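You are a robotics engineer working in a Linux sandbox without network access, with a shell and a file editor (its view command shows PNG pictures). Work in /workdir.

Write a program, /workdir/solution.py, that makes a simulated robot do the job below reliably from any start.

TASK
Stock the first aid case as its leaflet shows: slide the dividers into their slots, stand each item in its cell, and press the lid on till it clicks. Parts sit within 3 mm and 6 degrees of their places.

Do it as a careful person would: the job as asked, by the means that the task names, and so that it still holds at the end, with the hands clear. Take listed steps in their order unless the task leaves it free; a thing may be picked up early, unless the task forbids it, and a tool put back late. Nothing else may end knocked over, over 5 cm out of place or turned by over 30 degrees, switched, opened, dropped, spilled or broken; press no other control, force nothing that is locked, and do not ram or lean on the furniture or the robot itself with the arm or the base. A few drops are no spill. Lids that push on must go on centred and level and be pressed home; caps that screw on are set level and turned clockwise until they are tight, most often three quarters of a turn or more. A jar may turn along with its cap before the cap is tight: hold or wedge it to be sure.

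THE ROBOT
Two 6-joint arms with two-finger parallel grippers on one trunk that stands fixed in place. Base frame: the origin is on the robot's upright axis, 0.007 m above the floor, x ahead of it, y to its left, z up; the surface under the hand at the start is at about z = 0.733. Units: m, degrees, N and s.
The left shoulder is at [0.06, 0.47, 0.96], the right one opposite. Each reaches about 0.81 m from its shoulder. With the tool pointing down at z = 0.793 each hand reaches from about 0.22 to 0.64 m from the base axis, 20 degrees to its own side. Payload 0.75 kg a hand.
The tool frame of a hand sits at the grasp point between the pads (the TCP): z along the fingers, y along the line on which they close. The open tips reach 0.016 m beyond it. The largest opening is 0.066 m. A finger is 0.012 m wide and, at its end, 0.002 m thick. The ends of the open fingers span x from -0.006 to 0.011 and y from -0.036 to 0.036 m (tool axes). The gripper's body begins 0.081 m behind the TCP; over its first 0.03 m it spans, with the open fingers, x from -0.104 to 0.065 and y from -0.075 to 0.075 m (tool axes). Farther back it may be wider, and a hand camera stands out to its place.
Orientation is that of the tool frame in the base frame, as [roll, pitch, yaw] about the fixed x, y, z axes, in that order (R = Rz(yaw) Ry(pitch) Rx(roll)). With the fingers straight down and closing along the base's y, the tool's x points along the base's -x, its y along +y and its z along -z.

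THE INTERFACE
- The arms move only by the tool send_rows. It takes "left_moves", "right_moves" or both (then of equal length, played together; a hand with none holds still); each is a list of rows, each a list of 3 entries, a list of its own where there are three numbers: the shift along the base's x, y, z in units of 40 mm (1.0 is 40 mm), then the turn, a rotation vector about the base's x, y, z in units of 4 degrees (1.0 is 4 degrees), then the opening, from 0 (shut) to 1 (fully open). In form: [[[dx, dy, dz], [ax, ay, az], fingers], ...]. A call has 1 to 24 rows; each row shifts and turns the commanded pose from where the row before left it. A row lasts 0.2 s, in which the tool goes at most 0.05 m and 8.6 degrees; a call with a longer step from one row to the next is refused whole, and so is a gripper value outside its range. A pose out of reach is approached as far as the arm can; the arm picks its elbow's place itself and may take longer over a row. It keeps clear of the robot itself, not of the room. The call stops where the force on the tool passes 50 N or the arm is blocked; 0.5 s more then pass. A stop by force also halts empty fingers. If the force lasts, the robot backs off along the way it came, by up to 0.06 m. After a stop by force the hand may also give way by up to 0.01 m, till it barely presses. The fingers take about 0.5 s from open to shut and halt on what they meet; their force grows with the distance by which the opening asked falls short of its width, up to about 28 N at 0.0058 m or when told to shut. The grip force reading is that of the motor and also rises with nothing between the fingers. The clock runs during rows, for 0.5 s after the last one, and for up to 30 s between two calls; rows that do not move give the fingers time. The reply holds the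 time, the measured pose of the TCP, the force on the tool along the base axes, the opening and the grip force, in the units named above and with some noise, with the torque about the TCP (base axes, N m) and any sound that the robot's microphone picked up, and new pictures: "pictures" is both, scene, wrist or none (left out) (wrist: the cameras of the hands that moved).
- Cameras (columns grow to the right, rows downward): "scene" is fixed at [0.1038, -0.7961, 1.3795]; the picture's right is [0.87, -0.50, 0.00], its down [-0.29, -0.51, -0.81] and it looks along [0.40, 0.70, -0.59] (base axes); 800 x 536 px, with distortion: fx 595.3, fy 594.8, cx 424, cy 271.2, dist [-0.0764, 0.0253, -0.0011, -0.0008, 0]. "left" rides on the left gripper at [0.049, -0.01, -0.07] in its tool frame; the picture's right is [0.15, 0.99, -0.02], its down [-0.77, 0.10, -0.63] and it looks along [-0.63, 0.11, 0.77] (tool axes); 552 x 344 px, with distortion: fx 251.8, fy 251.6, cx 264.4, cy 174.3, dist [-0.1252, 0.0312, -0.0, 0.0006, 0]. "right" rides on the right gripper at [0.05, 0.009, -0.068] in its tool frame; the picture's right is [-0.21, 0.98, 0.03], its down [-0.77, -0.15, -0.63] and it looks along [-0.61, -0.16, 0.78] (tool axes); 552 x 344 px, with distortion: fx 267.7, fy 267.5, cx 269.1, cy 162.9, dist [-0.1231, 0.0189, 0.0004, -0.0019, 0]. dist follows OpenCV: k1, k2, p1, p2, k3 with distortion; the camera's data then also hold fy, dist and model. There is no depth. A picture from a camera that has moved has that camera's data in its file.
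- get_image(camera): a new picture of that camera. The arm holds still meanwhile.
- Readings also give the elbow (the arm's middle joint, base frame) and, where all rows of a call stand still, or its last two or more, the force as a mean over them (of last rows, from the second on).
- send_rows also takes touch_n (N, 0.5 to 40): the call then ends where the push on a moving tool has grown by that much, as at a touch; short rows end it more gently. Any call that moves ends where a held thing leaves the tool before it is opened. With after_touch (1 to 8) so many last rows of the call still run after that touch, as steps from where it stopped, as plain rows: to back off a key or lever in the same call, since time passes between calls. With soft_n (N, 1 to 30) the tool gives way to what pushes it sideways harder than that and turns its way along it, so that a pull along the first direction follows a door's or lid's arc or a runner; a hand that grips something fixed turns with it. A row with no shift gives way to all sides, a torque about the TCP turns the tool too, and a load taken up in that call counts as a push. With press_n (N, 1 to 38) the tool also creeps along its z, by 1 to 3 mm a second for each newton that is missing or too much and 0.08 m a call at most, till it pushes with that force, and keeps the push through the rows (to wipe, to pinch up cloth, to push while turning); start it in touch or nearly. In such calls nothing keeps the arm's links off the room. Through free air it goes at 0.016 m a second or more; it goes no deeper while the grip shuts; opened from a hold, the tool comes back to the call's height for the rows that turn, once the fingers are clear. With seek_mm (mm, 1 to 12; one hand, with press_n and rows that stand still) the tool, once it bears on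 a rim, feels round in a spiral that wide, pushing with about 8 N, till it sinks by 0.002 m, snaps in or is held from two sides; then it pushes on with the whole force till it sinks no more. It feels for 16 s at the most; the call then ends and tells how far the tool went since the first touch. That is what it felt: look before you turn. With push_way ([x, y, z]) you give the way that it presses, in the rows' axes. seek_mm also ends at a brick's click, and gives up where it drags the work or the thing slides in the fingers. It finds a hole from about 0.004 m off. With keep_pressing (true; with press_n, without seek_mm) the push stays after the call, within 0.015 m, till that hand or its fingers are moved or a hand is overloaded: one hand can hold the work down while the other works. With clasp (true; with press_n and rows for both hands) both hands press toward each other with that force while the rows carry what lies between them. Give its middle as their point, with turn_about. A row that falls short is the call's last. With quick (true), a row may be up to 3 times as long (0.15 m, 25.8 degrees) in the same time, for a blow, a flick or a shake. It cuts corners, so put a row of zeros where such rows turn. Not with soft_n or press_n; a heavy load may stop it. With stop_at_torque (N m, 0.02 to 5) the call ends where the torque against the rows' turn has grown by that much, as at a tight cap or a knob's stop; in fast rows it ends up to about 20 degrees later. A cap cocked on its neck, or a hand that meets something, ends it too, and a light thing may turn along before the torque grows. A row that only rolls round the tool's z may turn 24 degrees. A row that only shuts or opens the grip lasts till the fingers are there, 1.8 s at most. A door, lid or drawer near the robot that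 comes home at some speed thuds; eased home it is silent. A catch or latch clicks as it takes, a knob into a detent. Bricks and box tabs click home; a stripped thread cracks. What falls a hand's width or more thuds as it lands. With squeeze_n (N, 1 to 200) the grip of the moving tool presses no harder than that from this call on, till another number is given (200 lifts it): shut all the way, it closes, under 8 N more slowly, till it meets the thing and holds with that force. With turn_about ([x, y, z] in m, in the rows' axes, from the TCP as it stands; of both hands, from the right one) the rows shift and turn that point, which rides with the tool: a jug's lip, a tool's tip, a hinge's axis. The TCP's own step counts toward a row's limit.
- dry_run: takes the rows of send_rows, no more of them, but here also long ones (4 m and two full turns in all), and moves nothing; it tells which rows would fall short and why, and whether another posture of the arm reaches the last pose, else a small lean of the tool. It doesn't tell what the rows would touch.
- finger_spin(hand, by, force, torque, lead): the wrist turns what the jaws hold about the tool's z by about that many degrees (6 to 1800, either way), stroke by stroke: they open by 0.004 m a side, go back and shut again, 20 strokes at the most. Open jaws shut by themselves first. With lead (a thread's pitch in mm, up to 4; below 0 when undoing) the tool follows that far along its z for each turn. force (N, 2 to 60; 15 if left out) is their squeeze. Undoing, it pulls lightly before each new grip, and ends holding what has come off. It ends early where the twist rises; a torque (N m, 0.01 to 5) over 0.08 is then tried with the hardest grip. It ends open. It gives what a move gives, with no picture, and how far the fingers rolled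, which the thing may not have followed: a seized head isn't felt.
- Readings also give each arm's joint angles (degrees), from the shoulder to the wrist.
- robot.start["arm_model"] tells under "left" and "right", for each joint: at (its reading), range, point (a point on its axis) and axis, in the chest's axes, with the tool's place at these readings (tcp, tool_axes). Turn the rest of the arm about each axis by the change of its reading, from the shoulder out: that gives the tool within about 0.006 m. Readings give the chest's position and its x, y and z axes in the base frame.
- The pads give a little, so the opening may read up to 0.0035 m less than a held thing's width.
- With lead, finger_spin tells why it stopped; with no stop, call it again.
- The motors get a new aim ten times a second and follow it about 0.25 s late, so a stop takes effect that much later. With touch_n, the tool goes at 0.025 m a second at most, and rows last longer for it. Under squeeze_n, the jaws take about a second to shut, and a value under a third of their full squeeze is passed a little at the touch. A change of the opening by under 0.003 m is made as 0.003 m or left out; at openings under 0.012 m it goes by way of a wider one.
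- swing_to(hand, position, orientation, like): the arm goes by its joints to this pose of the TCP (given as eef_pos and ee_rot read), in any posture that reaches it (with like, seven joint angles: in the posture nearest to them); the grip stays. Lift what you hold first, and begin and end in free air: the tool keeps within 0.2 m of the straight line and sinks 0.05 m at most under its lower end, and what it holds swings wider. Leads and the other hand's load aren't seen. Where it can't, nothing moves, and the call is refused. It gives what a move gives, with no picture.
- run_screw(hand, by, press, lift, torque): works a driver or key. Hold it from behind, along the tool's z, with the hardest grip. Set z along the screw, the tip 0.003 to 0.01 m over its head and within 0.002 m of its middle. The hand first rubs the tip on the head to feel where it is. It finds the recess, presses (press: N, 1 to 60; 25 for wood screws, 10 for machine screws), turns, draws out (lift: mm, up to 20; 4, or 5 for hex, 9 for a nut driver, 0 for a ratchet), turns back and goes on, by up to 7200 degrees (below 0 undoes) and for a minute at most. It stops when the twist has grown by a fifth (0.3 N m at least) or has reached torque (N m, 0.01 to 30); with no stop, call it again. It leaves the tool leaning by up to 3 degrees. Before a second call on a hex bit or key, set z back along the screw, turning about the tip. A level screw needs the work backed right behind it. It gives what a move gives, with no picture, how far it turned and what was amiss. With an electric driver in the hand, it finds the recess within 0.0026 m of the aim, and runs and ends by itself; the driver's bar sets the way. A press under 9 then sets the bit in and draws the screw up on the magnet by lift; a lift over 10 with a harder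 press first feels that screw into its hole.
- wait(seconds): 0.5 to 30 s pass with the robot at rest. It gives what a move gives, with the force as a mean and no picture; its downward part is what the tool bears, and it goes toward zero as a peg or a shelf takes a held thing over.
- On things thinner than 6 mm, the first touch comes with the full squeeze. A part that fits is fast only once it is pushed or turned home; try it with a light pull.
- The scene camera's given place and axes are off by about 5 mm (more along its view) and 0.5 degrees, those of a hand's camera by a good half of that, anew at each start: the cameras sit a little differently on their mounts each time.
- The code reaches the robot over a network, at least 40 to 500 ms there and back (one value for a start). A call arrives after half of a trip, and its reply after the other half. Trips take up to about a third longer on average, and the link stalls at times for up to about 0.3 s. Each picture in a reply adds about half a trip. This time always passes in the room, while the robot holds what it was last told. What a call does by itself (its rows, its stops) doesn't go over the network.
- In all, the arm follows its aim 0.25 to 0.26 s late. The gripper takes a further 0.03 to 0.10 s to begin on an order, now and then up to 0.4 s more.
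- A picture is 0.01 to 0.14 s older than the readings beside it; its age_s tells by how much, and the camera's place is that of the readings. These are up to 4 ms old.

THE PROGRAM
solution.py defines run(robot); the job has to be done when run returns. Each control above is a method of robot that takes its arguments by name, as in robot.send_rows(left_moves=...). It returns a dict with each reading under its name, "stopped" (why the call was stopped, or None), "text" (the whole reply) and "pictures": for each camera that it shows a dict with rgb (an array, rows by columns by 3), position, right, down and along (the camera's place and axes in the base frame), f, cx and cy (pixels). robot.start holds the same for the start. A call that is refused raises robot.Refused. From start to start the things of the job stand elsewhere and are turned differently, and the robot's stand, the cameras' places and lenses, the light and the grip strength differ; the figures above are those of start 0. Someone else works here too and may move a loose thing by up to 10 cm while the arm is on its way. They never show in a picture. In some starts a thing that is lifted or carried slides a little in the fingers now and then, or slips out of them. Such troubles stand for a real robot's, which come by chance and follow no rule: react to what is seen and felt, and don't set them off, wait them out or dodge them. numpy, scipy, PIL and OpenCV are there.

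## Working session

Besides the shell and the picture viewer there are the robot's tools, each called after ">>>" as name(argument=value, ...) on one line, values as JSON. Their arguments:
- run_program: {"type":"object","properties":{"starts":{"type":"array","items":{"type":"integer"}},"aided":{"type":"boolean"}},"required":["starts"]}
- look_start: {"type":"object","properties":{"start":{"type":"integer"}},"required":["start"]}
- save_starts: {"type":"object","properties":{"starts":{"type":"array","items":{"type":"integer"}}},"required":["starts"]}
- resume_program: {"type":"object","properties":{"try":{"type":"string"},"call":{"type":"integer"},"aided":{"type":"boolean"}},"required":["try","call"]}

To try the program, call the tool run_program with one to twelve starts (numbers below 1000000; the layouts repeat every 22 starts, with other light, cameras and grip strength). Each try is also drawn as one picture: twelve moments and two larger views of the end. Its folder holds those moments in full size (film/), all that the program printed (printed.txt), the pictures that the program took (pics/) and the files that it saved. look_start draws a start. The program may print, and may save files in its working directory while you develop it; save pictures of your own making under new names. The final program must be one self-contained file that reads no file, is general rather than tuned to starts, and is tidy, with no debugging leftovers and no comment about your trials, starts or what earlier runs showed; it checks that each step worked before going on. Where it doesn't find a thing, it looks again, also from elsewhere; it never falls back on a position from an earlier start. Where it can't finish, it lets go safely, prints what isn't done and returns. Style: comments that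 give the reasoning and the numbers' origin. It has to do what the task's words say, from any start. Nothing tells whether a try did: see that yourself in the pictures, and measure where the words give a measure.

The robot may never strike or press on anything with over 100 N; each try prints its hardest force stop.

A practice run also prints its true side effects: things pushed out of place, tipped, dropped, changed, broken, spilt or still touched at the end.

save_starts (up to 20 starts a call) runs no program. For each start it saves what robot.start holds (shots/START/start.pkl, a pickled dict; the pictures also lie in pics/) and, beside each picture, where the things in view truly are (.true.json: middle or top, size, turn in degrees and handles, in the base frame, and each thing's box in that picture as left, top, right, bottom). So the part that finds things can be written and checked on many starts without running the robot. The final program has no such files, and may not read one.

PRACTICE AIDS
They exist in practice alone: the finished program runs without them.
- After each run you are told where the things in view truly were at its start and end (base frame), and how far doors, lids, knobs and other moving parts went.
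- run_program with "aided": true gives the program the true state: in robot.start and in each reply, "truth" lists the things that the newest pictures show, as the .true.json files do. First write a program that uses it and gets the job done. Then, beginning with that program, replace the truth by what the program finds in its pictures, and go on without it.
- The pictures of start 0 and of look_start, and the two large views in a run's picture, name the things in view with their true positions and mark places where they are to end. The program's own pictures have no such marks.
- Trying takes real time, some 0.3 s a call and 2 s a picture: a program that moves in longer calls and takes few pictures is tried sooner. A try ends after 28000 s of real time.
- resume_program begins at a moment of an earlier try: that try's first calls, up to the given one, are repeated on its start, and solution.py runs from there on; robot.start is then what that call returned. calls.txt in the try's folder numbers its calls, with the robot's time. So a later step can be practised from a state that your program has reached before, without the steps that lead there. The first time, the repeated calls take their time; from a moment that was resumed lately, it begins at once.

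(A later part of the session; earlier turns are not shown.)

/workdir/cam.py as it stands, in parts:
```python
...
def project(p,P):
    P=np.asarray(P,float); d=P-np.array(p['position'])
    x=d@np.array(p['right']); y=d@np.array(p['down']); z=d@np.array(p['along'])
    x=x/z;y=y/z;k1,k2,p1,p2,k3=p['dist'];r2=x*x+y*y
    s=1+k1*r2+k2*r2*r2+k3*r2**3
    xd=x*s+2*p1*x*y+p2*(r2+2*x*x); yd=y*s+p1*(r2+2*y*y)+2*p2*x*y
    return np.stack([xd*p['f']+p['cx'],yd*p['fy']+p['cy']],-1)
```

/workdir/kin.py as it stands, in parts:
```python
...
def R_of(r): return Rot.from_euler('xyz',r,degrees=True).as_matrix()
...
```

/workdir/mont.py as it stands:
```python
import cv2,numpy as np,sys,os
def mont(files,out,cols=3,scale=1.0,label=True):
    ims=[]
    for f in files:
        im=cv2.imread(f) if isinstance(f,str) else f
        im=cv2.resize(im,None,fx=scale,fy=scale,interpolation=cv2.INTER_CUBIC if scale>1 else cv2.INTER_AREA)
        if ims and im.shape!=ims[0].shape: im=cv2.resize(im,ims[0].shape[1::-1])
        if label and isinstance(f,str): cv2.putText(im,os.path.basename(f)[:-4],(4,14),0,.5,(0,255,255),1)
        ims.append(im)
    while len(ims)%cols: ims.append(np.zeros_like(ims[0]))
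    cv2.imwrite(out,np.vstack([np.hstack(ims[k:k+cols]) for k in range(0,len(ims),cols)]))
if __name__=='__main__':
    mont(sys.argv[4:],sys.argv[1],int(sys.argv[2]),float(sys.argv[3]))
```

View /workdir/v/a.png

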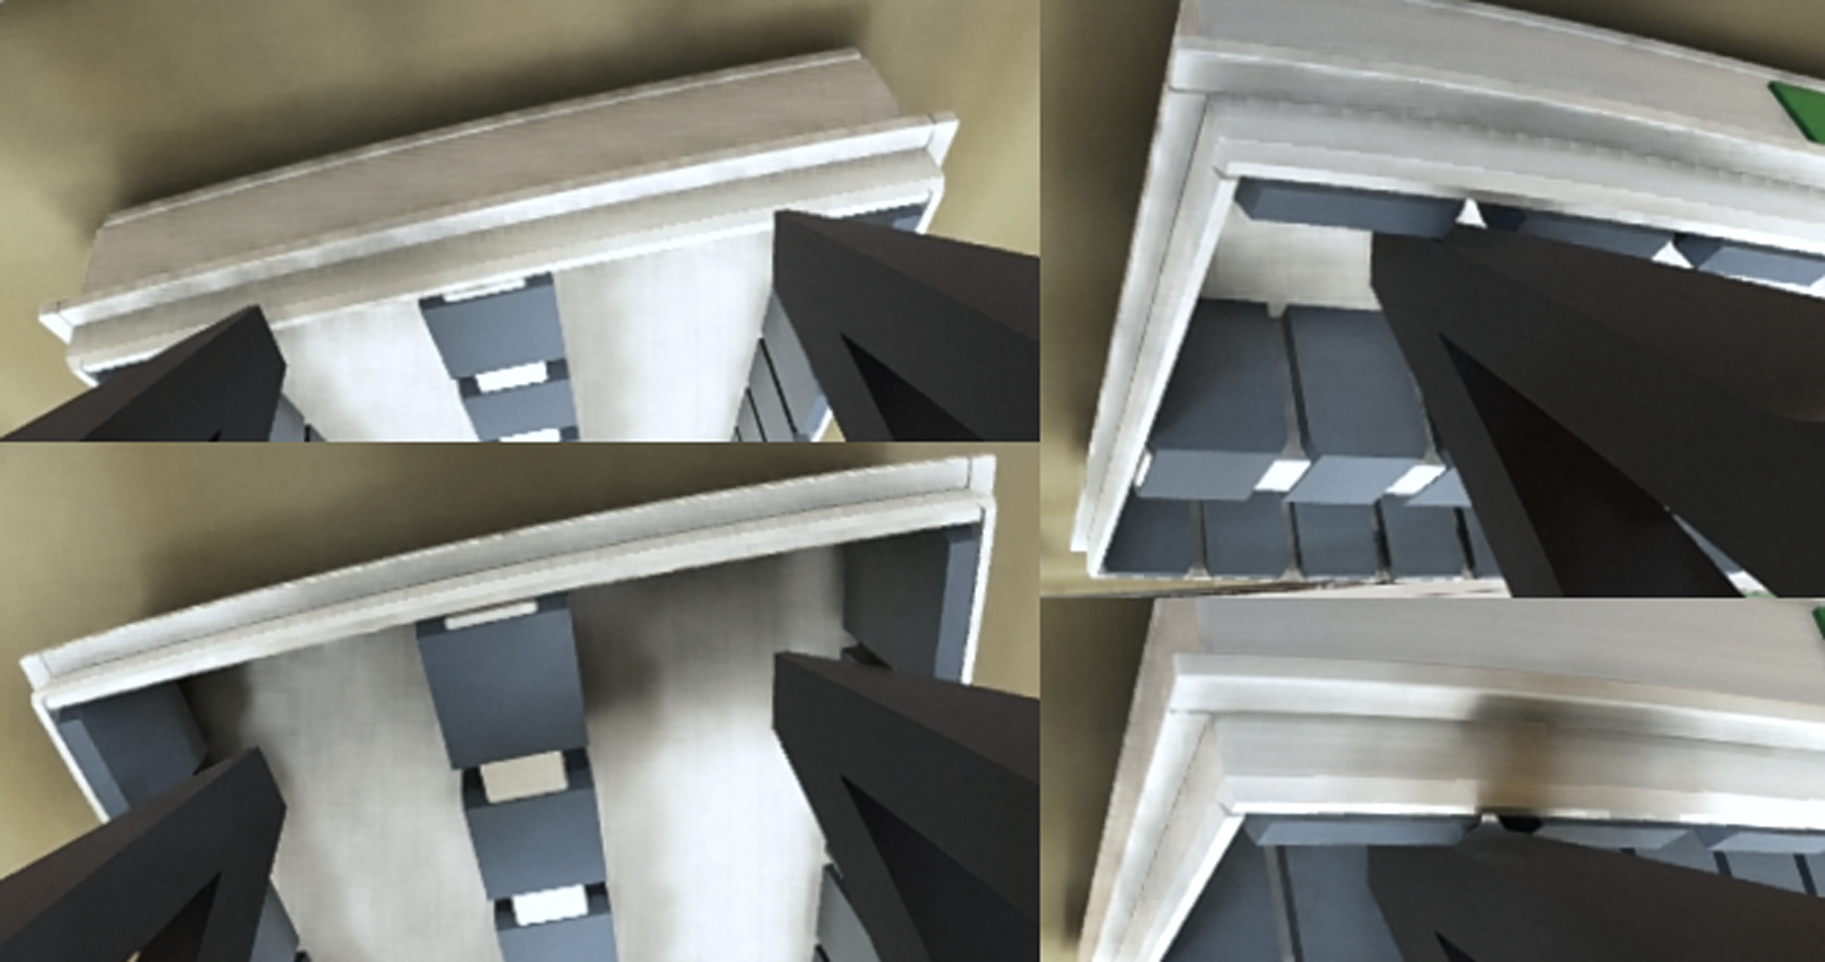

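```bash
cd /workdir
python3 -c "
import cv2,numpy as np,pickle
from kin import *
np.set_printoptions(precision=3,suppress=True,linewidth=200)
for h in ('left','right'):
    A=[]
    for i in range(40):
        s=pickle.load(open(f'shots/{i}/start.pkl','rb')); p=s['pictures'][h]; R=R_of(s[h+'_ee_rot'])
        A.append(np.r_[R.T@(p['position']-s[h+'_eef_pos'])*1000,R.T@p['along'],R.T@p['right'],p['f'],p['cx'],p['cy'],p['dist'][:2],p['rgb'].shape[:2],s[h+'_finger_gap']*1000])
    A=np.array(A); print(h);print(A.mean(0));print(A.std(0));print(A.min(0));print(A.max(0))
ims=[]
for k in (44,46,47,48):
    a=cv2.imread(f'e5/{k}.png'); a=(255*(a/255.)**.5).astype(np.uint8); a=cv2.resize(a,None,fx=1.6,fy=1.6,interpolation=cv2.INTER_CUBIC); ims.append(a)
from mont import mont
mont(ims,'v/a.png',2)
"
```

```text
left
[ 49.594 -12.87  -71.171  -0.58    0.156   0.796   0.253   0.965  -0.005 261.833 277.365 171.66   -0.111   0.027 344.    552.     65.975]
[ 3.233  3.571  1.867  0.044  0.043  0.033  0.051  0.013  0.044 22.001  8.468  5.318  0.025  0.012  0.     0.     0.058]
[ 43.277 -18.749 -74.379  -0.643   0.081   0.747   0.149   0.939  -0.102 211.2   259.4   161.7    -0.148  -0.005 344.    552.     65.9  ]
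[ 56.378  -6.048 -67.984  -0.494   0.236   0.851   0.345   0.989   0.069 292.9   292.6   182.3    -0.07    0.053 344.    552.     66.1  ]
right
[ 51.862  15.017 -71.903  -0.574  -0.146   0.804  -0.243   0.968   0.002 257.575 274.2   171.45   -0.108   0.026 344.    552.     65.975]
[ 3.173  3.636  1.887  0.04   0.038  0.03   0.052  0.014  0.045 19.416  7.451  4.642  0.025  0.011  0.     0.     0.058]
[ 44.981   8.238 -74.853  -0.631  -0.218   0.753  -0.364   0.931  -0.095 216.5   259.4   161.7    -0.149   0.004 344.    552.     65.9  ]
[ 56.645  21.322 -68.604  -0.502  -0.083   0.852  -0.172   0.984   0.08  293.2   292.6   182.3    -0.071   0.049 344.    552.     66.1  ]
```

View /workdir/v/a.png

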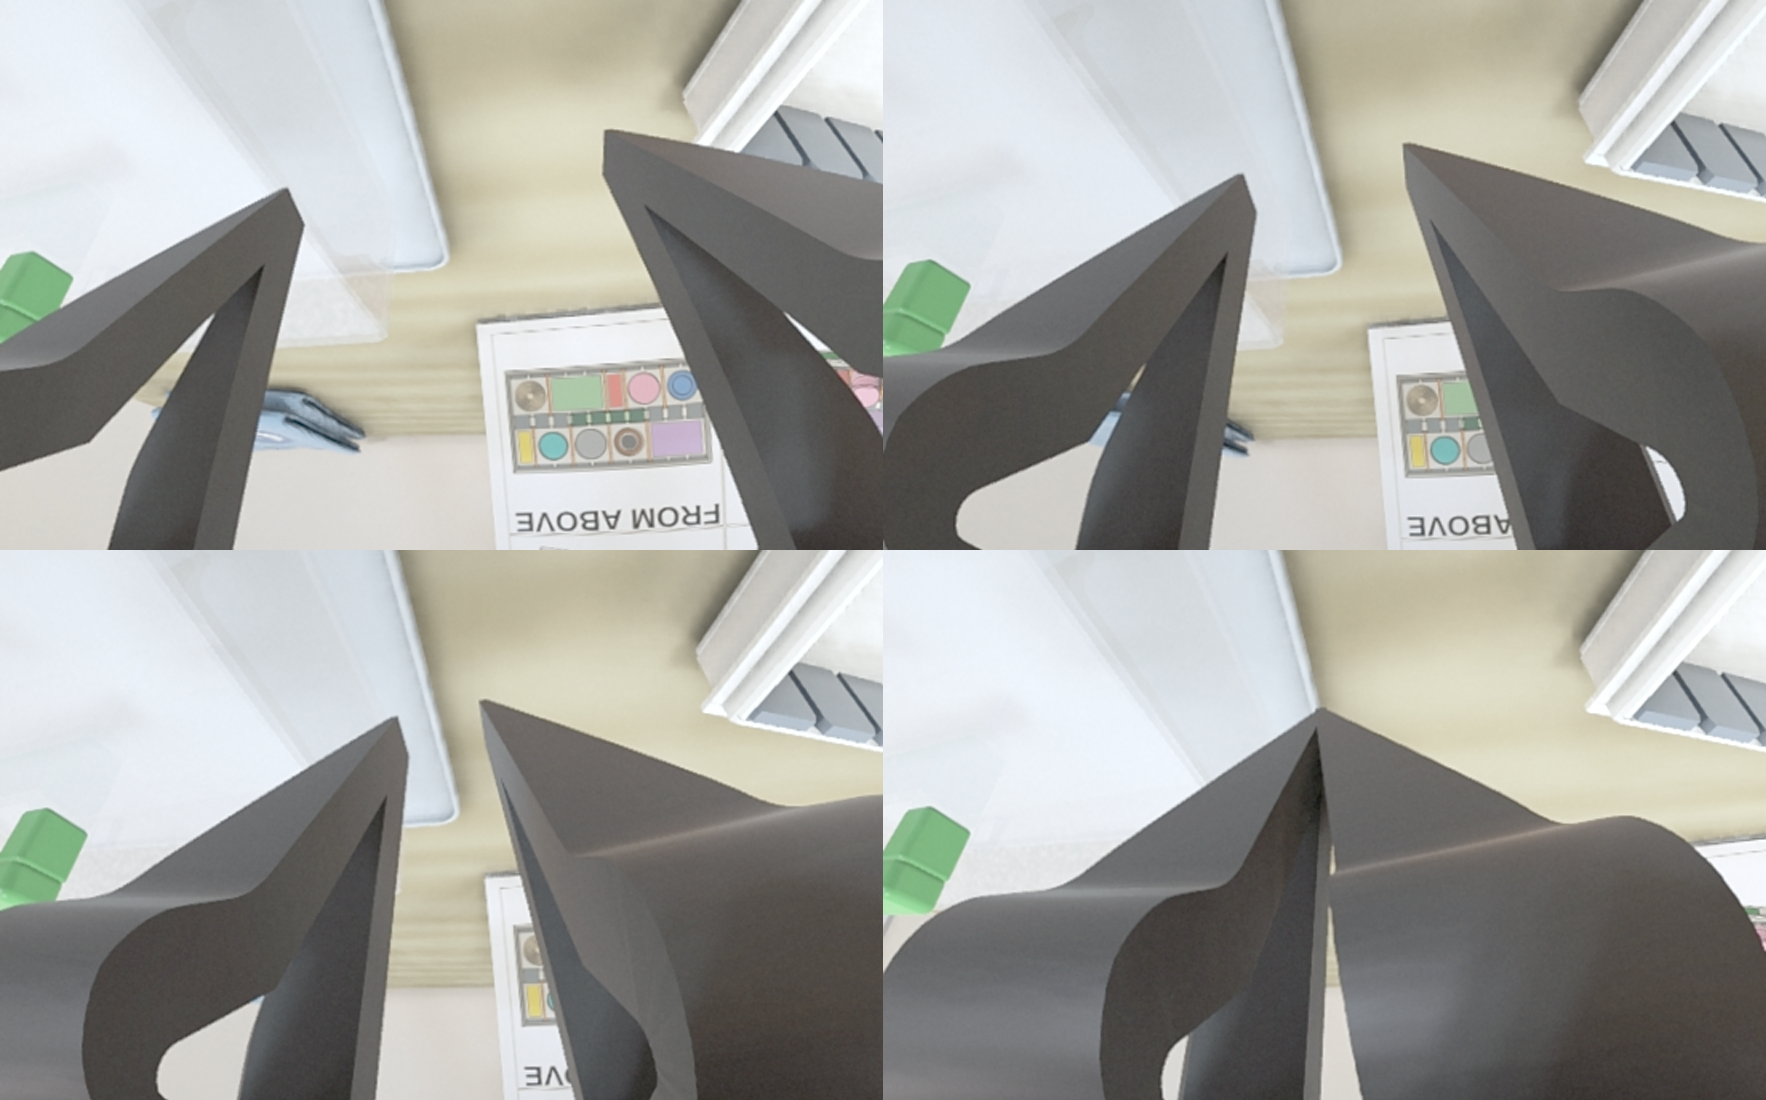

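```bash
cd /workdir; cat > fing.py <<'E'
import cv2,numpy as np,pickle
from kin import *; from cam import *
from scipy.optimize import least_squares
np.set_printoptions(precision=1,suppress=True,linewidth=200)
st,log=pickle.load(open('runs/005_start0/log.pkl','rb'))
h,r=log[43]; p=dict(r['pictures'][h]); R=R_of(r[h+'_ee_rot'])
p['position']=R.T@(p['position']-r[h+'_eef_pos'])
for k in ('right','down','along'): p[k]=R.T@p[k]
G={66:.0658,33:.0328,17:.0168,0:0}
obs={'A':[(-1,66,288,188),(-1,33,360,175),(-1,17,398,167),(1,66,606,130),(1,33,521,144),(1,17,481,151)],
'B':[(-1,66,304,225),(-1,33,373,212),(-1,17,409,207),(1,66,603,173),(1,33,523,185)],
'notch':[(-1,66,265,263),(-1,33,344,253),(-1,17,387,245),(1,66,645,205),(1,33,550,220)],
'K':[(-1,66,65,365),(-1,33,175,352),(-1,17,250,344),(-1,0,355,330),(1,66,850,258),(1,33,677,290),(1,17,580,305),(1,0,447,322)],
'low':[(-1,66,90,441),(-1,33,207,441),(-1,17,277,437),(1,33,677,402),(1,17,584,416)],
'Ko':[(-1,33,50,350),(-1,17,120,345),(-1,0,175,337),(1,33,860,242),(1,17,780,255),(1,0,677,274)],
'bulbtop_in':[(1,33,727,289),(-1,17,190,351),(-1,0,300,340)],
'bulbtop_out':[(1,0,747,266),(-1,0,100,347)],
'bulb_in':[(-1,17,83,495),(-1,0,217,495),(1,33,860,410)],
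}
for n,o in obs.items():
    f=lambda v:np.concatenate([project(p,[v[0],s*(G[g]/2+v[1]),v[2]])-((np.array([a,b])+.5)/1.6-.5) for s,g,a,b in o])
    x=least_squares(f,[0,0,0.]); print(n,x.x*1000,np.abs(x.fun).max())
def ray(u,v):
    n=cv2.undistortPoints(np.array([[[(u+.5)/1.6-.5,(v+.5)/1.6-.5]]]),np.array([[p['f'],0,p['cx']],[0,p['fy'],p['cy']],[0,0,1]]),p['dist'])[0,0]
    return n[0]*p['right']+n[1]*p['down']+p['along']
for s,g,u,v in [(-1,66,232,549),(1,66,758,549),(-1,33,325,549),(-1,17,377,549)]:
    d=ray(u,v); t=(s*G[g]/2-p['position'][1])/d[1]; print((p['position']+t*d)*1000)
print(p['position']*1000)
E
python3 fing.py
```

```text
A [11.3  2.  17.9] 6.144070051076255
B [ 1.5  1.5 16.9] 4.744942822562848
notch [ 4.   4.2 -1.1] 5.8864344195672516
K [ 23.7   6.7 -42.4] 22.12758749419126
low [ 12.8   8.2 -46.4] 6.837447834884699
Ko [ 23.1  26.8 -39.6] 8.104040713713857
bulbtop_in [ 22.8  12.1 -42. ] 16.75118243924169
bulbtop_out [ 26.9  29.6 -44. ] 1.1951699292459352
bulb_in [ 24.8  13.6 -57. ] 20.712378853696293
[-10.2 -32.9 -51. ]
[ -1.2  32.9 -56.4]
[ -6.5 -16.4 -51.7]
[ -3.9  -8.4 -52.5]
[ 50.8  10.6 -68.5]
```

```bash
cd /workdir; cat >> fing.py <<'E'
print('---')
names=list(obs)
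def f(v):
    out=[]
    for i,n in enumerate(names):
        w=v[1+3*i:4+3*i]
        out+=[project(p,[w[0],s*(G[g]/2+w[1])+v[0],w[2]])-((np.array([a,b])+.5)/1.6-.5) for s,g,a,b in obs[n]]
    return np.concatenate(out)
x=least_squares(f,np.zeros(1+3*len(names)),loss='soft_l1'); print(x.x[0]*1000,np.abs(x.fun).max(),np.median(np.abs(x.fun)))
for n,w in zip(names,x.x[1:].reshape(-1,3)): print(n,w*1000)
for s,g,u,v in [(-1,66,232,549),(1,66,758,549),(-1,33,325,549),(-1,17,377,549)]:
    d=ray(u,v); t=(s*G[g]/2+x.x[0]-p['position'][1])/d[1]; print((p['position']+t*d)*1000)
for h,r in log[::4]:
    if h in r['pictures']:
        q=r['pictures'][h]; R=R_of(r[h+'_ee_rot']); print(h,R.T@(q['position']-r[h+'_eef_pos'])*1000,R.T@q['along']*57.3,R.T@q['right']*57.3)
E
python3 fing.py | sed -n '/---/,$p'
```

```text
---
1.8244221616752982 16.136946774287537 0.8110627229472414
A [14.8  0.  10.2]
B [ 6.1 -0.5  8.9]
notch [ 8.4  1.9 -7.5]
K [ 25.4   5.6 -44.1]
low [ 17.    5.6 -48.8]
Ko [ 26.3  22.7 -43. ]
bulbtop_in [ 31.2   5.7 -49.8]
bulbtop_out [ 31.   24.5 -48.2]
bulb_in [ 33.1   5.8 -61. ]
[ -7.6 -31.1 -51.7]
[ -5.5  34.7 -55.5]
[ -2.6 -14.6 -52.9]
[  1.3  -6.6 -54. ]
left [ 48.3  -9.  -69.4] [-35.9   6.1  44.3] [ 8.5 56.7 -0.9]
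left [ 48.   -9.1 -69.5] [-35.9   6.2  44.3] [ 8.5 56.7 -1. ]
left [ 47.8  -8.9 -69.5] [-35.8   6.1  44.3] [ 8.5 56.7 -1. ]
left [ 48.1  -9.2 -69.5] [-35.9   6.2  44.3] [ 8.6 56.6 -1. ]
right [ 50.5  10.6 -68.4] [-34.7  -9.1  44.7] [-12.2  56.    1.9]
right [ 50.7  10.6 -68.2] [-34.7  -9.1  44.7] [-12.2  56.    1.9]
right [ 50.7  10.6 -68.4] [-34.7  -9.1  44.7] [-12.1  56.    1.9]
right [ 50.9  10.4 -68.4] [-34.8  -9.1  44.6] [-12.2  55.9   1.9]
right [ 50.5  10.3 -68.4] [-34.7  -9.1  44.7] [-12.2  56.    1.9]
right [ 50.8  10.6 -68.2] [-34.7  -9.1  44.7] [-12.2  56.    1.9]
right [ 50.6  10.1 -68.2] [-34.8  -9.   44.6] [-12.1  56.    1.9]
right [ 50.6  10.3 -68.4] [-34.8  -9.   44.7] [-12.1  56.    1.9]
right [ 50.9  10.2 -68.4] [-34.7  -9.1  44.7] [-12.1  56.    1.9]
```

```bash
cd /workdir; mkdir -p src
cat > src/10_geom.py <<'E'
import itertools

import cv2
import numpy as np
from scipy import ndimage, optimize
from scipy.spatial import ConvexHull
from scipy.spatial.transform import Rotation

MM = 0.001
DEG = np.pi / 180


# ----------------------------------------------------------------------------
# Poses (4 x 4 matrices) and solids
# ----------------------------------------------------------------------------

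def pose(place=(0, 0, 0), turn=(0, 0, 0)):
    """The pose with this origin and this rotation (a rotation vector or a matrix)."""
    out = np.eye(4)
    turn = np.asarray(turn, float)
    out[:3, :3] = turn if turn.ndim == 2 else cv2.Rodrigues(turn)[0]
    out[:3, 3] = place
    return out


def upright(x, y, z, yaw=0.0):
    return pose((x, y, z), (0, 0, yaw))


def inverse(frame):
    return pose(-frame[:3, :3].T @ frame[:3, 3], frame[:3, :3].T)


def carry(frame, points):
    """Points given in a frame, in the coordinates that the frame is given in."""
    return np.asarray(points, float) @ frame[:3, :3].T + frame[:3, 3]


def yaw_of(frame):
    return np.arctan2(frame[1, 0] - frame[0, 1], frame[0, 0] + frame[1, 1])


def tilt_of(frame):
    return np.arccos(np.clip(frame[2, 2], -1, 1))


def wrap(angle, period=2 * np.pi):
    return (angle + period / 2) % period - period / 2


def nudged(frame, step):
    """The frame shifted by step[:3] and turned about its own origin by step[3:]."""
    return pose(frame[:3, 3] + step[:3], pose(turn=step[3:])[:3, :3] @ frame[:3, :3])


def step_to(origin, goal):
    """The step for which nudged(origin, step) is the goal."""
    turn = Rotation.from_matrix(goal[:3, :3] @ origin[:3, :3].T).as_rotvec()
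    return np.r_[goal[:3, 3] - origin[:3, 3], turn]


def raised(frame, by):
    return pose((0, 0, by)) @ frame


def unit(vectors):
    return vectors / np.maximum(np.linalg.norm(vectors, axis=-1, keepdims=True), 1e-12)


class Solid:
    """A convex piece of one colour: the hull of the corners (given in mm)."""

    def __init__(self, colour, corners):
        self.colour = colour
        self.corners = np.asarray(corners, float) * MM
        self.middle = (self.corners.min(0) + self.corners.max(0)) / 2
        self.radius = np.linalg.norm(self.corners - self.middle, axis=1).max()
        hull = ConvexHull(self.corners)
        self.planes = np.unique(hull.equations.round(7), axis=0)
        ends, faces = [], []
        for i, (triangle, neighbours) in enumerate(zip(hull.simplices, hull.neighbors)):
            for k, j in enumerate(neighbours):
                if i < j and hull.equations[i, :3] @ hull.equations[j, :3] < 0.9999:
                    ends.append(self.corners[np.delete(triangle, k)])
                    faces.append(hull.equations[[i, j]])
        self.edge_ends, self.edge_faces = np.array(ends), np.array(faces)
        self.edge_sharp = np.sum(self.edge_faces[:, 0, :3] * self.edge_faces[:, 1, :3], 1) < 0.8

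    def outline(self, eye):
        """The ends of the edges that can show from the eye: silhouettes and creases."""
        facing = self.edge_faces[..., :3] @ eye + self.edge_faces[..., 3] > 0
        return self.edge_ends[(facing[:, 0] != facing[:, 1]) | (facing[:, 0] & self.edge_sharp)]

    def depth(self, eye, rays):
        """How far each unit ray goes till it meets the solid (inf where it misses)."""
        out = np.full(len(rays), np.inf)
        to_middle = self.middle - eye
        near = np.flatnonzero(to_middle @ to_middle - (rays @ to_middle) ** 2 < self.radius ** 2)
        if len(near):
            slope = rays[near] @ self.planes[:, :3].T + 1e-12
            reach = -(self.planes[:, :3] @ eye + self.planes[:, 3]) / slope
            enter = np.where(slope < 0, reach, 0).max(1)
            leave = np.where(slope > 0, reach, np.inf).min(1)
            out[near] = np.where(enter < leave, enter, np.inf)
        return out

    def distance(self, points):
        """A lower bound of each point's distance from the solid; below zero inside it."""
        return (points @ self.planes[:, :3].T + self.planes[:, 3]).max(1)


def block(colour, xs, ys, zs):
    return Solid(colour, list(itertools.product(xs, ys, zs)))


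def drum(colour, *rings):
    """A round solid about z through the rings (diameter, height)."""
    angles = np.arange(32) * np.pi / 16
    return Solid(colour, [(d / 2 * np.cos(a), d / 2 * np.sin(a), z) for d, z in rings for a in angles])


def span(size):
    return -size / 2, size / 2


class Thing:
    """Solids that move as one, and where they are believed to be."""

    def __init__(self, name, solids, frame=None):
        self.name, self.solids, self.frame = name, solids, frame

    @property
    def place(self):
        return self.frame[:3, 3]

    def distance(self, points):
        local = carry(inverse(self.frame), points)
        return np.min([solid.distance(local) for solid in self.solids], axis=0)
E
cat > dev_view.py <<'E'
exec(open('src/10_geom.py').read())
class View:
    def __init__(s,p,frame=None):
        s.rgb=p['rgb'].astype(np.float32); s.f=np.array([p['f'],p['fy']]); s.c=np.array([p['cx'],p['cy']]); s.dist=np.array(p['dist'],float)
        s.frame=pose(p['position'],Rotation.from_matrix(np.array([p['right'],p['down'],p['along']]).T).as_matrix()) if frame is None else frame
    def project(s,P):
        q=carry(inverse(s.frame),P); z=np.maximum(q[...,2],1e-4); x=q[...,0]/z;y=q[...,1]/z
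        k1,k2,p1,p2,k3=s.dist; r2=np.minimum(x*x+y*y,3.0); g=1+r2*(k1+r2*(k2+r2*k3))
        return np.stack([x*g+2*p1*x*y+p2*(r2+2*x*x),y*g+p1*(r2+2*y*y)+2*p2*x*y],-1)*s.f+s.c
    def rays(s,uv):
        n=cv2.undistortPointsIter(((uv-s.c)/s.f).reshape(-1,1,2),np.eye(3),s.dist,None,None,(3,20,1e-7))[:,0]
        return unit(np.c_[n,np.ones(len(n))])@s.frame[:3,:3].T
def cast(things,eye,rays):
    d=np.full(len(rays),np.inf); col=np.full(len(rays),'',object)
    for t in things:
        inv=inverse(t.frame); e=carry(inv,eye); r=rays@inv[:3,:3].T
        for so in t.solids:
            x=so.depth(e,r); m=x<d; d[m]=x[m]; col[m]=so.colour
    return d,col
def sample(img,uv):
    uv=uv.astype(np.float32); return cv2.remap(img,uv[...,0],uv[...,1],cv2.INTER_CUBIC,borderMode=cv2.BORDER_REPLICATE)
def fingers(gap):
    out=[]
    for s in (-1,1):
        pts=[(13,-1,18),(-4,-1,18),(13,4,18),(-4,4,18),(27,3,-43),(28,26,-42),(-12,-1.5,-55),(-14,26,-60)]
        out.append(Solid('black',[(x,s*(gap*500+y),z) for x,y,z in pts]))
        out.append(block('black',(15,35),(s*(gap*500+4),s*(gap*500+28)),(-44,-70)))
    return out
E
cat > fitcase.py <<'E'
from dev_view import *
import pickle
from kin import R_of
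np.set_printoptions(precision=2,suppress=True,linewidth=200)
P0=dict(pitch=25,L=125,W=64,h=36,fl=3,rib=4,sp=5,sprib=9,hs=36,hr=36,slot=1.8,ch=2,cz=3)
def case_solids(p):
    g=type('o',(),p); S=[]
    for k in range(10):
        a=(k-5)*g.pitch+g.slot; b=(k-4)*g.pitch-g.slot
        for ys,h in (((-g.sprib,g.sprib),g.hs),((g.W-g.rib,g.W),g.hr),((-g.W,g.rib-g.W),g.hr)):
            S.append(Solid('rib',[(x,y,z) for y in ys for x,z in ((a,g.fl),(b,g.fl),(a,h-g.cz),(b,h-g.cz),(a+g.ch,h),(b-g.ch,h))]))
    for k in range(1,10):
        x=(k-5)*g.pitch; S.append(block('white',(x-g.slot-g.ch,x+g.slot+g.ch),span(2*g.sp),(g.fl,g.hs)))
    S.append(block('white',span(2*g.L),span(2*g.W),(0,g.fl)))
    for s in (-1,1):
        S.append(block('white',span(2*g.L+6),(s*g.W,s*(g.W+3)),(0,g.h)))
        S.append(block('white',(s*g.L,s*(g.L+3)),span(2*g.W+6),(0,g.h)))
    return S
def samples(v,thing,others,d=1.5):
    eye=v.frame[:3,3]; e=carry(inverse(thing.frame),eye); P=[];T=[];ref=[]
    for si,so in enumerate(thing.solids):
        for a,b in so.outline(e):
            L=np.linalg.norm(np.cross(unit(a-e),unit(b-e)))*v.f[0]
            if L<3: continue
            n=int(np.ceil(L/5)); t=(np.arange(n)+.5)/n
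            ia=np.argmin(np.abs(so.corners-a).sum(1)); ib=np.argmin(np.abs(so.corners-b).sum(1))
            P.append(a+t[:,None]*(b-a)); T.append(np.tile(unit(b-a),(n,1))); ref+=[(si,ia,ib,x) for x in t]
    P=np.concatenate(P);T=np.concatenate(T);ref=np.array(ref)
    W=carry(thing.frame,P); uv=v.project(W); t=unit(v.project(carry(thing.frame,P+T*1e-4))-uv); n=t[:,::-1]*[1,-1]
    ok=(uv>4).all(1)&(uv<np.array(v.rgb.shape[1::-1])-5).all(1)
    P,W,uv,n,ref=P[ok],W[ok],uv[ok],n[ok],ref[ok]
    dist=np.linalg.norm(W-eye,axis=1); N=len(P)
    dd,cc=cast([thing]+others,eye,np.r_[unit(W-eye),v.rays(uv+d*n),v.rays(uv-d*n),v.rays(uv+.1*n),v.rays(uv-.1*n)]); cc=cc.reshape(5,N)
    ok=(dd[:N]>dist-3e-4)&(cc[1]==cc[3])&(cc[2]==cc[4]); a=(cc[1]=='white')&(cc[2]=='rib'); b=(cc[2]=='white')&(cc[1]=='rib')
    n[b]*=-1; ok&=a|b
    return P[ok],n[ok],ref[ok]
def search(v,uv,n,R):
    s=np.arange(-R-1,R+1.01,.5); g=sample(v.rgb.mean(2),uv[:,None]+s[None,:,None]*n[:,None])
    gr=(g[:,2:]-g[:,:-2]); s=s[1:-1]
    pk=(gr[:,1:-1]>=gr[:,2:])&(gr[:,1:-1]>gr[:,:-2])&(gr[:,1:-1]>5)
    sc=np.where(pk,gr[:,1:-1]*np.exp(-.5*(s[1:-1]/R)**2),0); k=sc.argmax(1)+1; i=np.arange(len(k))
    a,b,c=gr[i,k-1],gr[i,k],gr[i,k+1]; off=s[k]+.25*(a-c)/np.minimum(a-2*b+c,-1e-6)
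    return uv+off[:,None]*n,sc.max(1)>0
def fit(v,thing,others,Rs=(12,12,8,8,5,3,2,2)):
    for R in Rs:
        P,n,ref=samples(v,thing,others); uv=v.project(carry(thing.frame,P)); m,ok=search(v,uv,n,R)
        F=thing.frame
        x=optimize.least_squares(lambda x:((v.project(carry(nudged(F,x*.01),P[ok]))-m[ok])*n[ok]).sum(1),np.zeros(6),loss='cauchy',f_scale=R/5)
        thing.frame=nudged(F,x.x*.01)
    return P[ok],n[ok],ref[ok],m[ok],x.fun,(np.abs(x.fun)<1).sum()/len(P)
def coarse(v,thing,others,rng=.03):
    P,n,ref=samples(v,thing,others,2.5); g=cv2.GaussianBlur(v.rgb.mean(2),(0,0),1.5); W=carry(thing.frame,P); best=(-1e9,)
    for dz in (-.012,-.006,0,.006,.012):
      for dx in np.arange(-rng,rng,.002):
        d=np.array([[dx,y,dz] for y in np.arange(-rng,rng,.002)]); uv=v.project(W[None]+d[:,None])
        sc=np.clip(sample(g,uv+2*n)-sample(g,uv-2*n),-40,40).mean(1); k=sc.argmax()
        if sc[k]>best[0]: best=(sc[k],d[k])
    thing.frame=pose(best[1])@thing.frame
if __name__=='__main__':
    st,log=pickle.load(open('runs/005_start0/log.pkl','rb'))
    true=upright(.492,.014,.733,-85*DEG); p=dict(P0); data=[]
    import json
    L=[(log[k-1][1]['pictures'][log[k-1][0]],log[k-1][0]) for k in (10,11,12,13,31,32,33)]
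    for k in ('002','003','004','007','009','010'):
        q=json.load(open(f'runs/003_start0/pics/{k}_right.json')); q['rgb']=cv2.imread(f'runs/003_start0/pics/{k}_right.png')[...,::-1]; L.append((q,'right'))
    mount={}
    for k in (10,31):
        h,r=log[k-1]; mount[h]=inverse(pose(r[h+'_eef_pos'],R_of(r[h+'_ee_rot'])))@View(r['pictures'][h]).frame
    for q,h in L:
        v=View(q); F=Thing('f',fingers(.066),v.frame@inverse(mount[h])); c=Thing('c',case_solids(p),true.copy()); coarse(v,c,[F]); data.append((v,c,F))
    for it in range(4):
        S=case_solids(p); obs=[]; ims=[]
        for v,c,F in data:
            c.solids=S; o=fit(v,c,[F]) if it==0 else fit(v,c,[F],(5,3,2)); obs.append(o)
            err=step_to(F.frame,true@inverse(c.frame)@F.frame)
            if it==3: print(len(o[0]),round(o[5],2),np.median(np.abs(o[4])).round(2),'tool err',err[:3]*1000,err[3:]/DEG)
            im=cv2.resize(v.rgb[...,::-1].astype(np.uint8),None,fx=1,fy=1,interpolation=cv2.INTER_CUBIC)
            for u in v.project(carry(c.frame,samples(v,c,[F])[0])): im[int(u[1]+.5),int(u[0]+.5)]=(0,0,255)
            ims.append(im)
        keys=[k for k in p if k not in('pitch','h')]
        pts=lambda S,ref:np.array([S[int(a)].corners[int(b)]*(1-t)+S[int(a)].corners[int(c)]*t for a,b,c,t in ref])
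        SS=[case_solids({**p,k:p[k]+.1}) for k in keys]
        D=[np.stack([(pts(s,o[2])-o[0])*10 for s in SS],-1) for o in obs]; nk=len(keys)
        def res(x):
            return np.concatenate([((v.project(carry(nudged(c.frame,x[nk+6*i:nk+6*i+6]*.01),o[0]+d@x[:nk]))-o[3])*o[1]).sum(1)*(o[5]>.4) for i,((v,c,F),o,d) in enumerate(zip(data,obs,D))]+[x[:nk]*.3])
        x=optimize.least_squares(res,np.zeros(nk+6*len(data)),loss='soft_l1',f_scale=.4).x
        for k,d in zip(keys,x): p[k]=round(float(p[k]+d),2)
        for i,(v,c,F) in enumerate(data): c.frame=nudged(c.frame,x[nk+6*i:nk+6*i+6]*.01)
        print(p)
    from mont import mont
    mont(ims,'v/a.png',3)
E
time python3 fitcase.py
```

```text
{'pitch': 25, 'L': 125.2, 'W': 64.35, 'h': 36, 'fl': 6.58, 'rib': 4.68, 'sp': 5.95, 'sprib': 9.99, 'hs': 36.42, 'hr': 36.09, 'slot': 1.95, 'ch': 1.4, 'cz': 3.0}
{'pitch': 25, 'L': 125.39, 'W': 64.38, 'h': 36, 'fl': 6.86, 'rib': 4.71, 'sp': 6.04, 'sprib': 10.04, 'hs': 36.38, 'hr': 36.21, 'slot': 1.95, 'ch': 1.38, 'cz': 3.08}
{'pitch': 25, 'L': 125.35, 'W': 64.31, 'h': 36, 'fl': 6.99, 'rib': 4.61, 'sp': 6.04, 'sprib': 10.04, 'hs': 36.5, 'hr': 36.45, 'slot': 1.95, 'ch': 1.38, 'cz': 3.01}
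304 0.92 0.15 tool err [-0.87  2.08 -0.38] [-1.63  1.56  1.83]
364 0.86 0.17 tool err [2.98 2.9  2.29] [-1.64  0.85  2.37]
398 0.85 0.16 tool err [2.89 2.9  1.89] [-1.64  1.    2.25]
347 0.87 0.12 tool err [-1.58  3.37 -3.32] [-1.6   1.92  1.51]
379 0.93 0.17 tool err [ 7.52 -2.29 -5.11] [-1.57  1.57  0.59]
412 0.93 0.15 tool err [-0.49  3.37 -2.9 ] [-0.87  1.95  1.22]
230 0.87 0.13 tool err [  0.99 -19.77  -1.52] [-0.51  1.99  1.61]
374 0.86 0.14 tool err [  0.01  11.28 -12.8 ] [-3.61  2.36  0.4 ]
390 0.93 0.14 tool err [  4.29 -10.43  -3.18] [-2.02  1.13  0.45]
413 0.9 0.13 tool err [  4.64 -11.74  -3.91] [-2.02  1.32  0.44]
180 0.74 0.17 tool err [10.38 -4.8  -1.11] [-1.43  0.86  0.72]
459 0.89 0.15 tool err [-2.32 -1.26 -5.57] [-1.62  2.16  0.55]
459 0.89 0.16 tool err [3.88 2.24 2.01] [-0.84  1.44  0.48]
{'pitch': 25, 'L': 125.32, 'W': 64.26, 'h': 36, 'fl': 6.98, 'rib': 4.52, 'sp': 6.04, 'sprib': 10.04, 'hs': 36.58, 'hr': 36.63, 'slot': 1.94, 'ch': 1.4, 'cz': 3.07}
real	0m20.931s
user	0m22.097s
sys	0m0.371s
```

View /workdir/v/a.png

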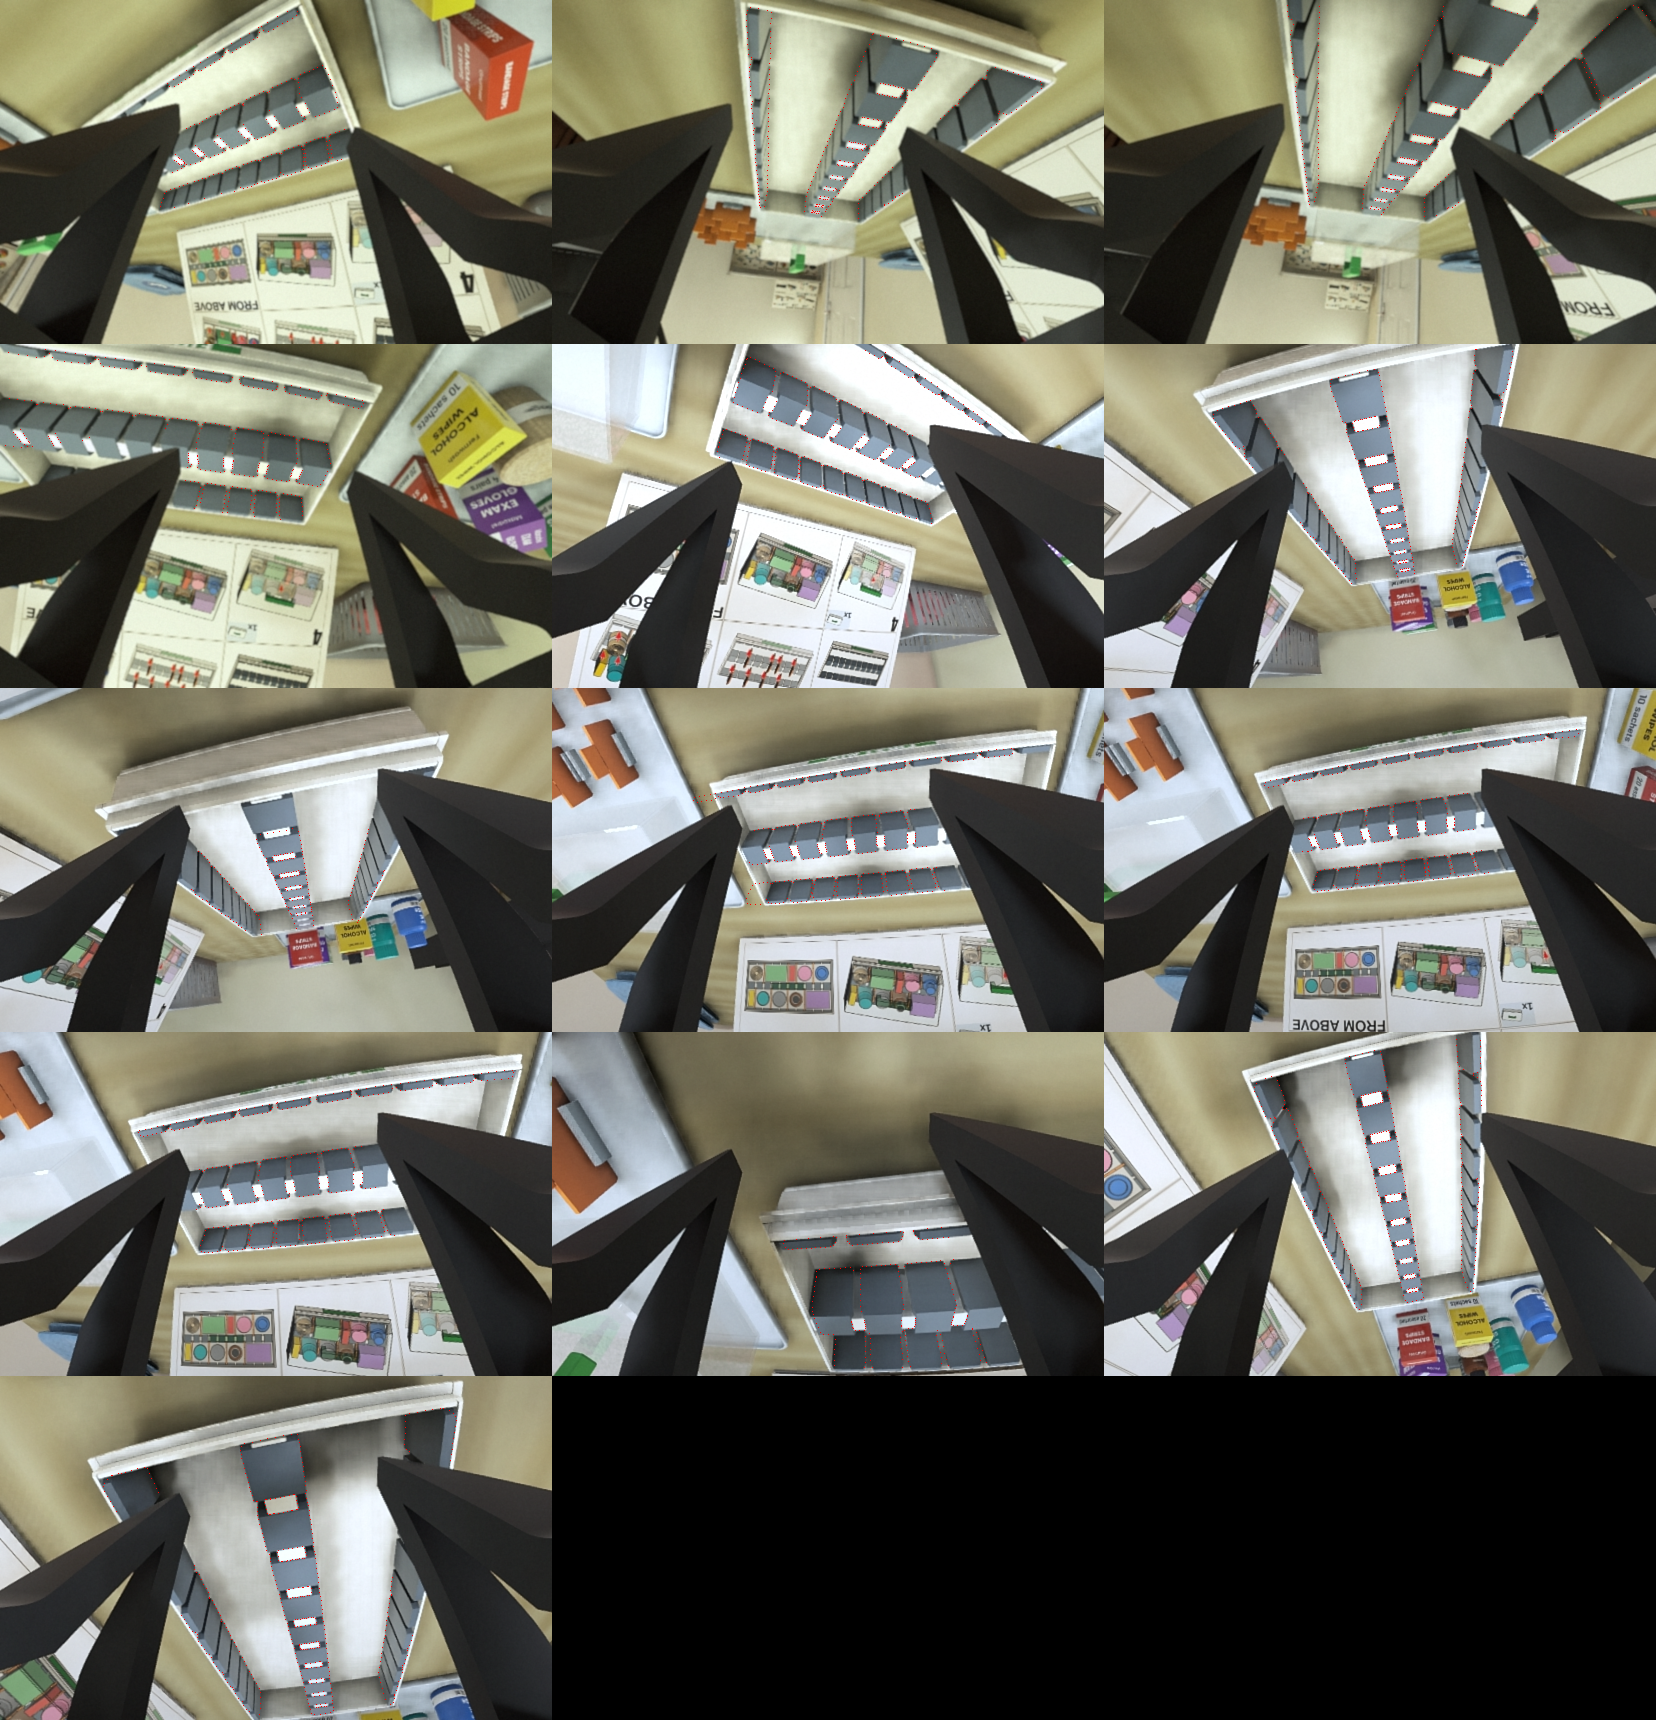

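```bash
cd /workdir
cat > src/30_arm.py <<'E'


# ----------------------------------------------------------------------------
# The arms
# ----------------------------------------------------------------------------

JOINTS = [0, 1, 3, 4, 5, 6]             # the third of the seven readings is no joint
DOWN = np.diag([-1.0, 1.0, -1.0])       # fingers down, the hand's camera toward the robot


def hand_pose(place, heading, lean=0.0):
    """The tool pointing down, its tip swung by `lean` toward `heading`; it closes across that."""
    turn = pose(turn=(0, 0, heading)) @ pose(turn=(0, -lean, 0))
    return pose(place, turn[:3, :3] @ DOWN)


class Chain:
    """An arm's joints as the robot's own model gives them."""

    def __init__(self, start, side):
        model, chest = start['arm_model'][side], np.array(start['chest position'])
        self.rest = np.array(model['at'])[JOINTS] * DEG
        self.limits = np.array(model['range'])[JOINTS] * DEG
        self.points = np.array(model['point'])[JOINTS] + chest
        self.axes = unit(np.array(model['axis'])[JOINTS])
        axes = Rotation.from_matrix(np.array(model['tool_axes']).T).as_matrix()
        self.tool = pose(np.array(model['tcp']) + chest, axes)

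    def forward(self, angles):
        """The tool's pose at these joint angles, and its Jacobian."""
        frame, points, axes = np.eye(4), np.empty((6, 3)), np.empty((6, 3))
        for i, by in enumerate(angles - self.rest):
            points[i], axes[i] = carry(frame, self.points[i]), frame[:3, :3] @ self.axes[i]
            turn = pose(turn=axes[i] * by)
            turn[:3, 3] = points[i] - turn[:3, :3] @ points[i]
            frame = turn @ frame
        tool = frame @ self.tool
        return tool, np.r_[np.cross(axes, tool[:3, 3] - points).T, axes.T]

    def solve(self, goal, angles):
        """The joint angles, near the given ones, that put the tool at the goal."""
        for _ in range(40):
            tool, jacobian = self.forward(angles)
            miss = step_to(tool, goal)
            if np.abs(miss).max() < 1e-6:
                break
            change = np.linalg.solve(jacobian.T @ jacobian + 1e-6 * np.eye(6), jacobian.T @ miss)
            angles = angles + change / max(1, np.abs(change).max() / 0.4)
        return angles
E
cat > exp_cal.py <<'E'

class Arm:
    def __init__(self, robot, side):
        self.robot, self.side = robot, side
        self.chain = Chain(robot.start, side)
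        self.opening=1.0
        self.read(robot.start)
        self.sent = self.reading
        self.band=np.zeros(6); self.trim=np.zeros(6); self.way=np.zeros(6)
    def read(self, reply):
        s=self.side; self.reply=reply
        self.reading = pose(reply[s+'_eef_pos'], Rotation.from_euler('xyz', reply[s+'_ee_rot'], degrees=True).as_matrix())
        self.angles = self.chain.solve(self.reading, np.array(reply[s+'_joint angles'])[JOINTS]*DEG)
    def send(self, poses, **kw):
        rows=[]
        for p in poses:
            st=step_to(self.sent,p); self.sent=p
            rows.append([(st[:3]/.04).tolist(),(st[3:]/DEG/4).tolist(),self.opening])
        for k in range(0,len(rows),24):
            r=self.robot.send_rows(**{self.side+'_moves':rows[k:k+24]},**(kw if k+24>=len(rows) else {}))
        self.read(r)
    def lead(self): return self.chain.solve(self.sent,self.angles)-self.angles
    def feel(self):
        base=self.angles.copy(); L=[]
        for s in (1,-1,1,-1):
            q0=self.chain.solve(self.sent,self.angles)
            self.send([self.chain.forward(q0+(base+s*2*DEG*np.array([1,1,-1,1,1,1])-q0)*t)[0] for t in (.5,.8,.95,1,1)]); L.append(self.lead())
        L=np.array(L); print('feel',L/DEG)
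        self.band=np.abs(L[0]-L[1]+L[2]-L[3])/4
        self.sent=self.chain.forward(self.angles+self.lead()-L.mean(0))[0]
    def move(self,goal,step=.035,**kw):
        st=step_to(self.reading,goal); n=int(max(1,np.ceil(np.linalg.norm(st[:3])/step),np.ceil(np.linalg.norm(st[3:])/DEG/6)))
        ts=list(np.arange(1,n)/n)+[1-.25/n,1]
        q=self.angles; out=[]
        for t in ts:
            q1=self.chain.solve(nudged(self.reading,st*t),q); d=q1-q
            self.way=np.where(np.abs(d)>.02*DEG,np.sign(d),self.way); q=q1
            out.append(self.chain.forward(q+self.way*self.band+self.trim)[0])
        self.send(out+[out[-1]],**kw); self.want=q
def run(robot):
    import pickle
    np.set_printoptions(precision=2,suppress=True,linewidth=200)
    T=robot.start['truth']; case=[t for t in T if t['name']=='first aid case'][0]; c=np.array(case['centre']); c[2]=case['foot_top_z'][0]
    rng=np.random.default_rng(1); log=[]
    A={h:Arm(robot,h) for h in ('left','right')}
    home={h:hand_pose((.33,.36*s,1.0),0) for h,s in (('left',1),('right',-1))}
    for h in A: A[h].move(home[h]); A[h].feel()
    for h,a in A.items():
        S=a.chain.points[1]; rad=np.arctan2(*(c-S)[1::-1]); k=0
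        while k<18:
            hd=rad+rng.uniform(-70,70)*DEG; ln=rng.uniform(-15,35)*DEG; z=rng.uniform(.12,.22)
            p=c+[0,0,z]+np.r_[rng.uniform(-.2,.2,2),0]; G=hand_pose(p,hd,ln)
            e=carry(G,[.05,0,-.07]); al=G[:3,:3]@[-.5,0,.87]
            if np.linalg.norm(carry(G,[0,0,-.2])-S)>.58 or unit(c-e)@al<np.cos(18*DEG) or p[0]>c[0]+.03: continue
            k+=1
            seq=[G]
            if k%3==0:
                q=a.chain.solve(G,a.angles); d=rng.choice([-1,1],6)*1.2*DEG
                seq+=[None,a.chain.forward(q+d)[0],G,None,a.chain.forward(q-d)[0],G]
            else:
                seq+=[nudged(G,np.r_[rng.normal(0,.002,3),rng.normal(0,.5*DEG,3)])]
            skip=False
            for g in seq:
                if g is None: skip=True; continue
                if skip: a.move(g); skip=False; continue
                a.move(g,pictures='wrist'); r=dict(a.reply); r.pop('truth',0)
                log.append(dict(h=h,r=r,goal=g,q=a.angles,want=a.want,way=a.way.copy(),lead=a.lead(),band=a.band))
        a.move(home[h])
    pickle.dump((robot.start,log),open('log.pkl','wb'))
E
cat src/10_geom.py src/30_arm.py exp_cal.py > solution.py
```

```text
(no output)
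```

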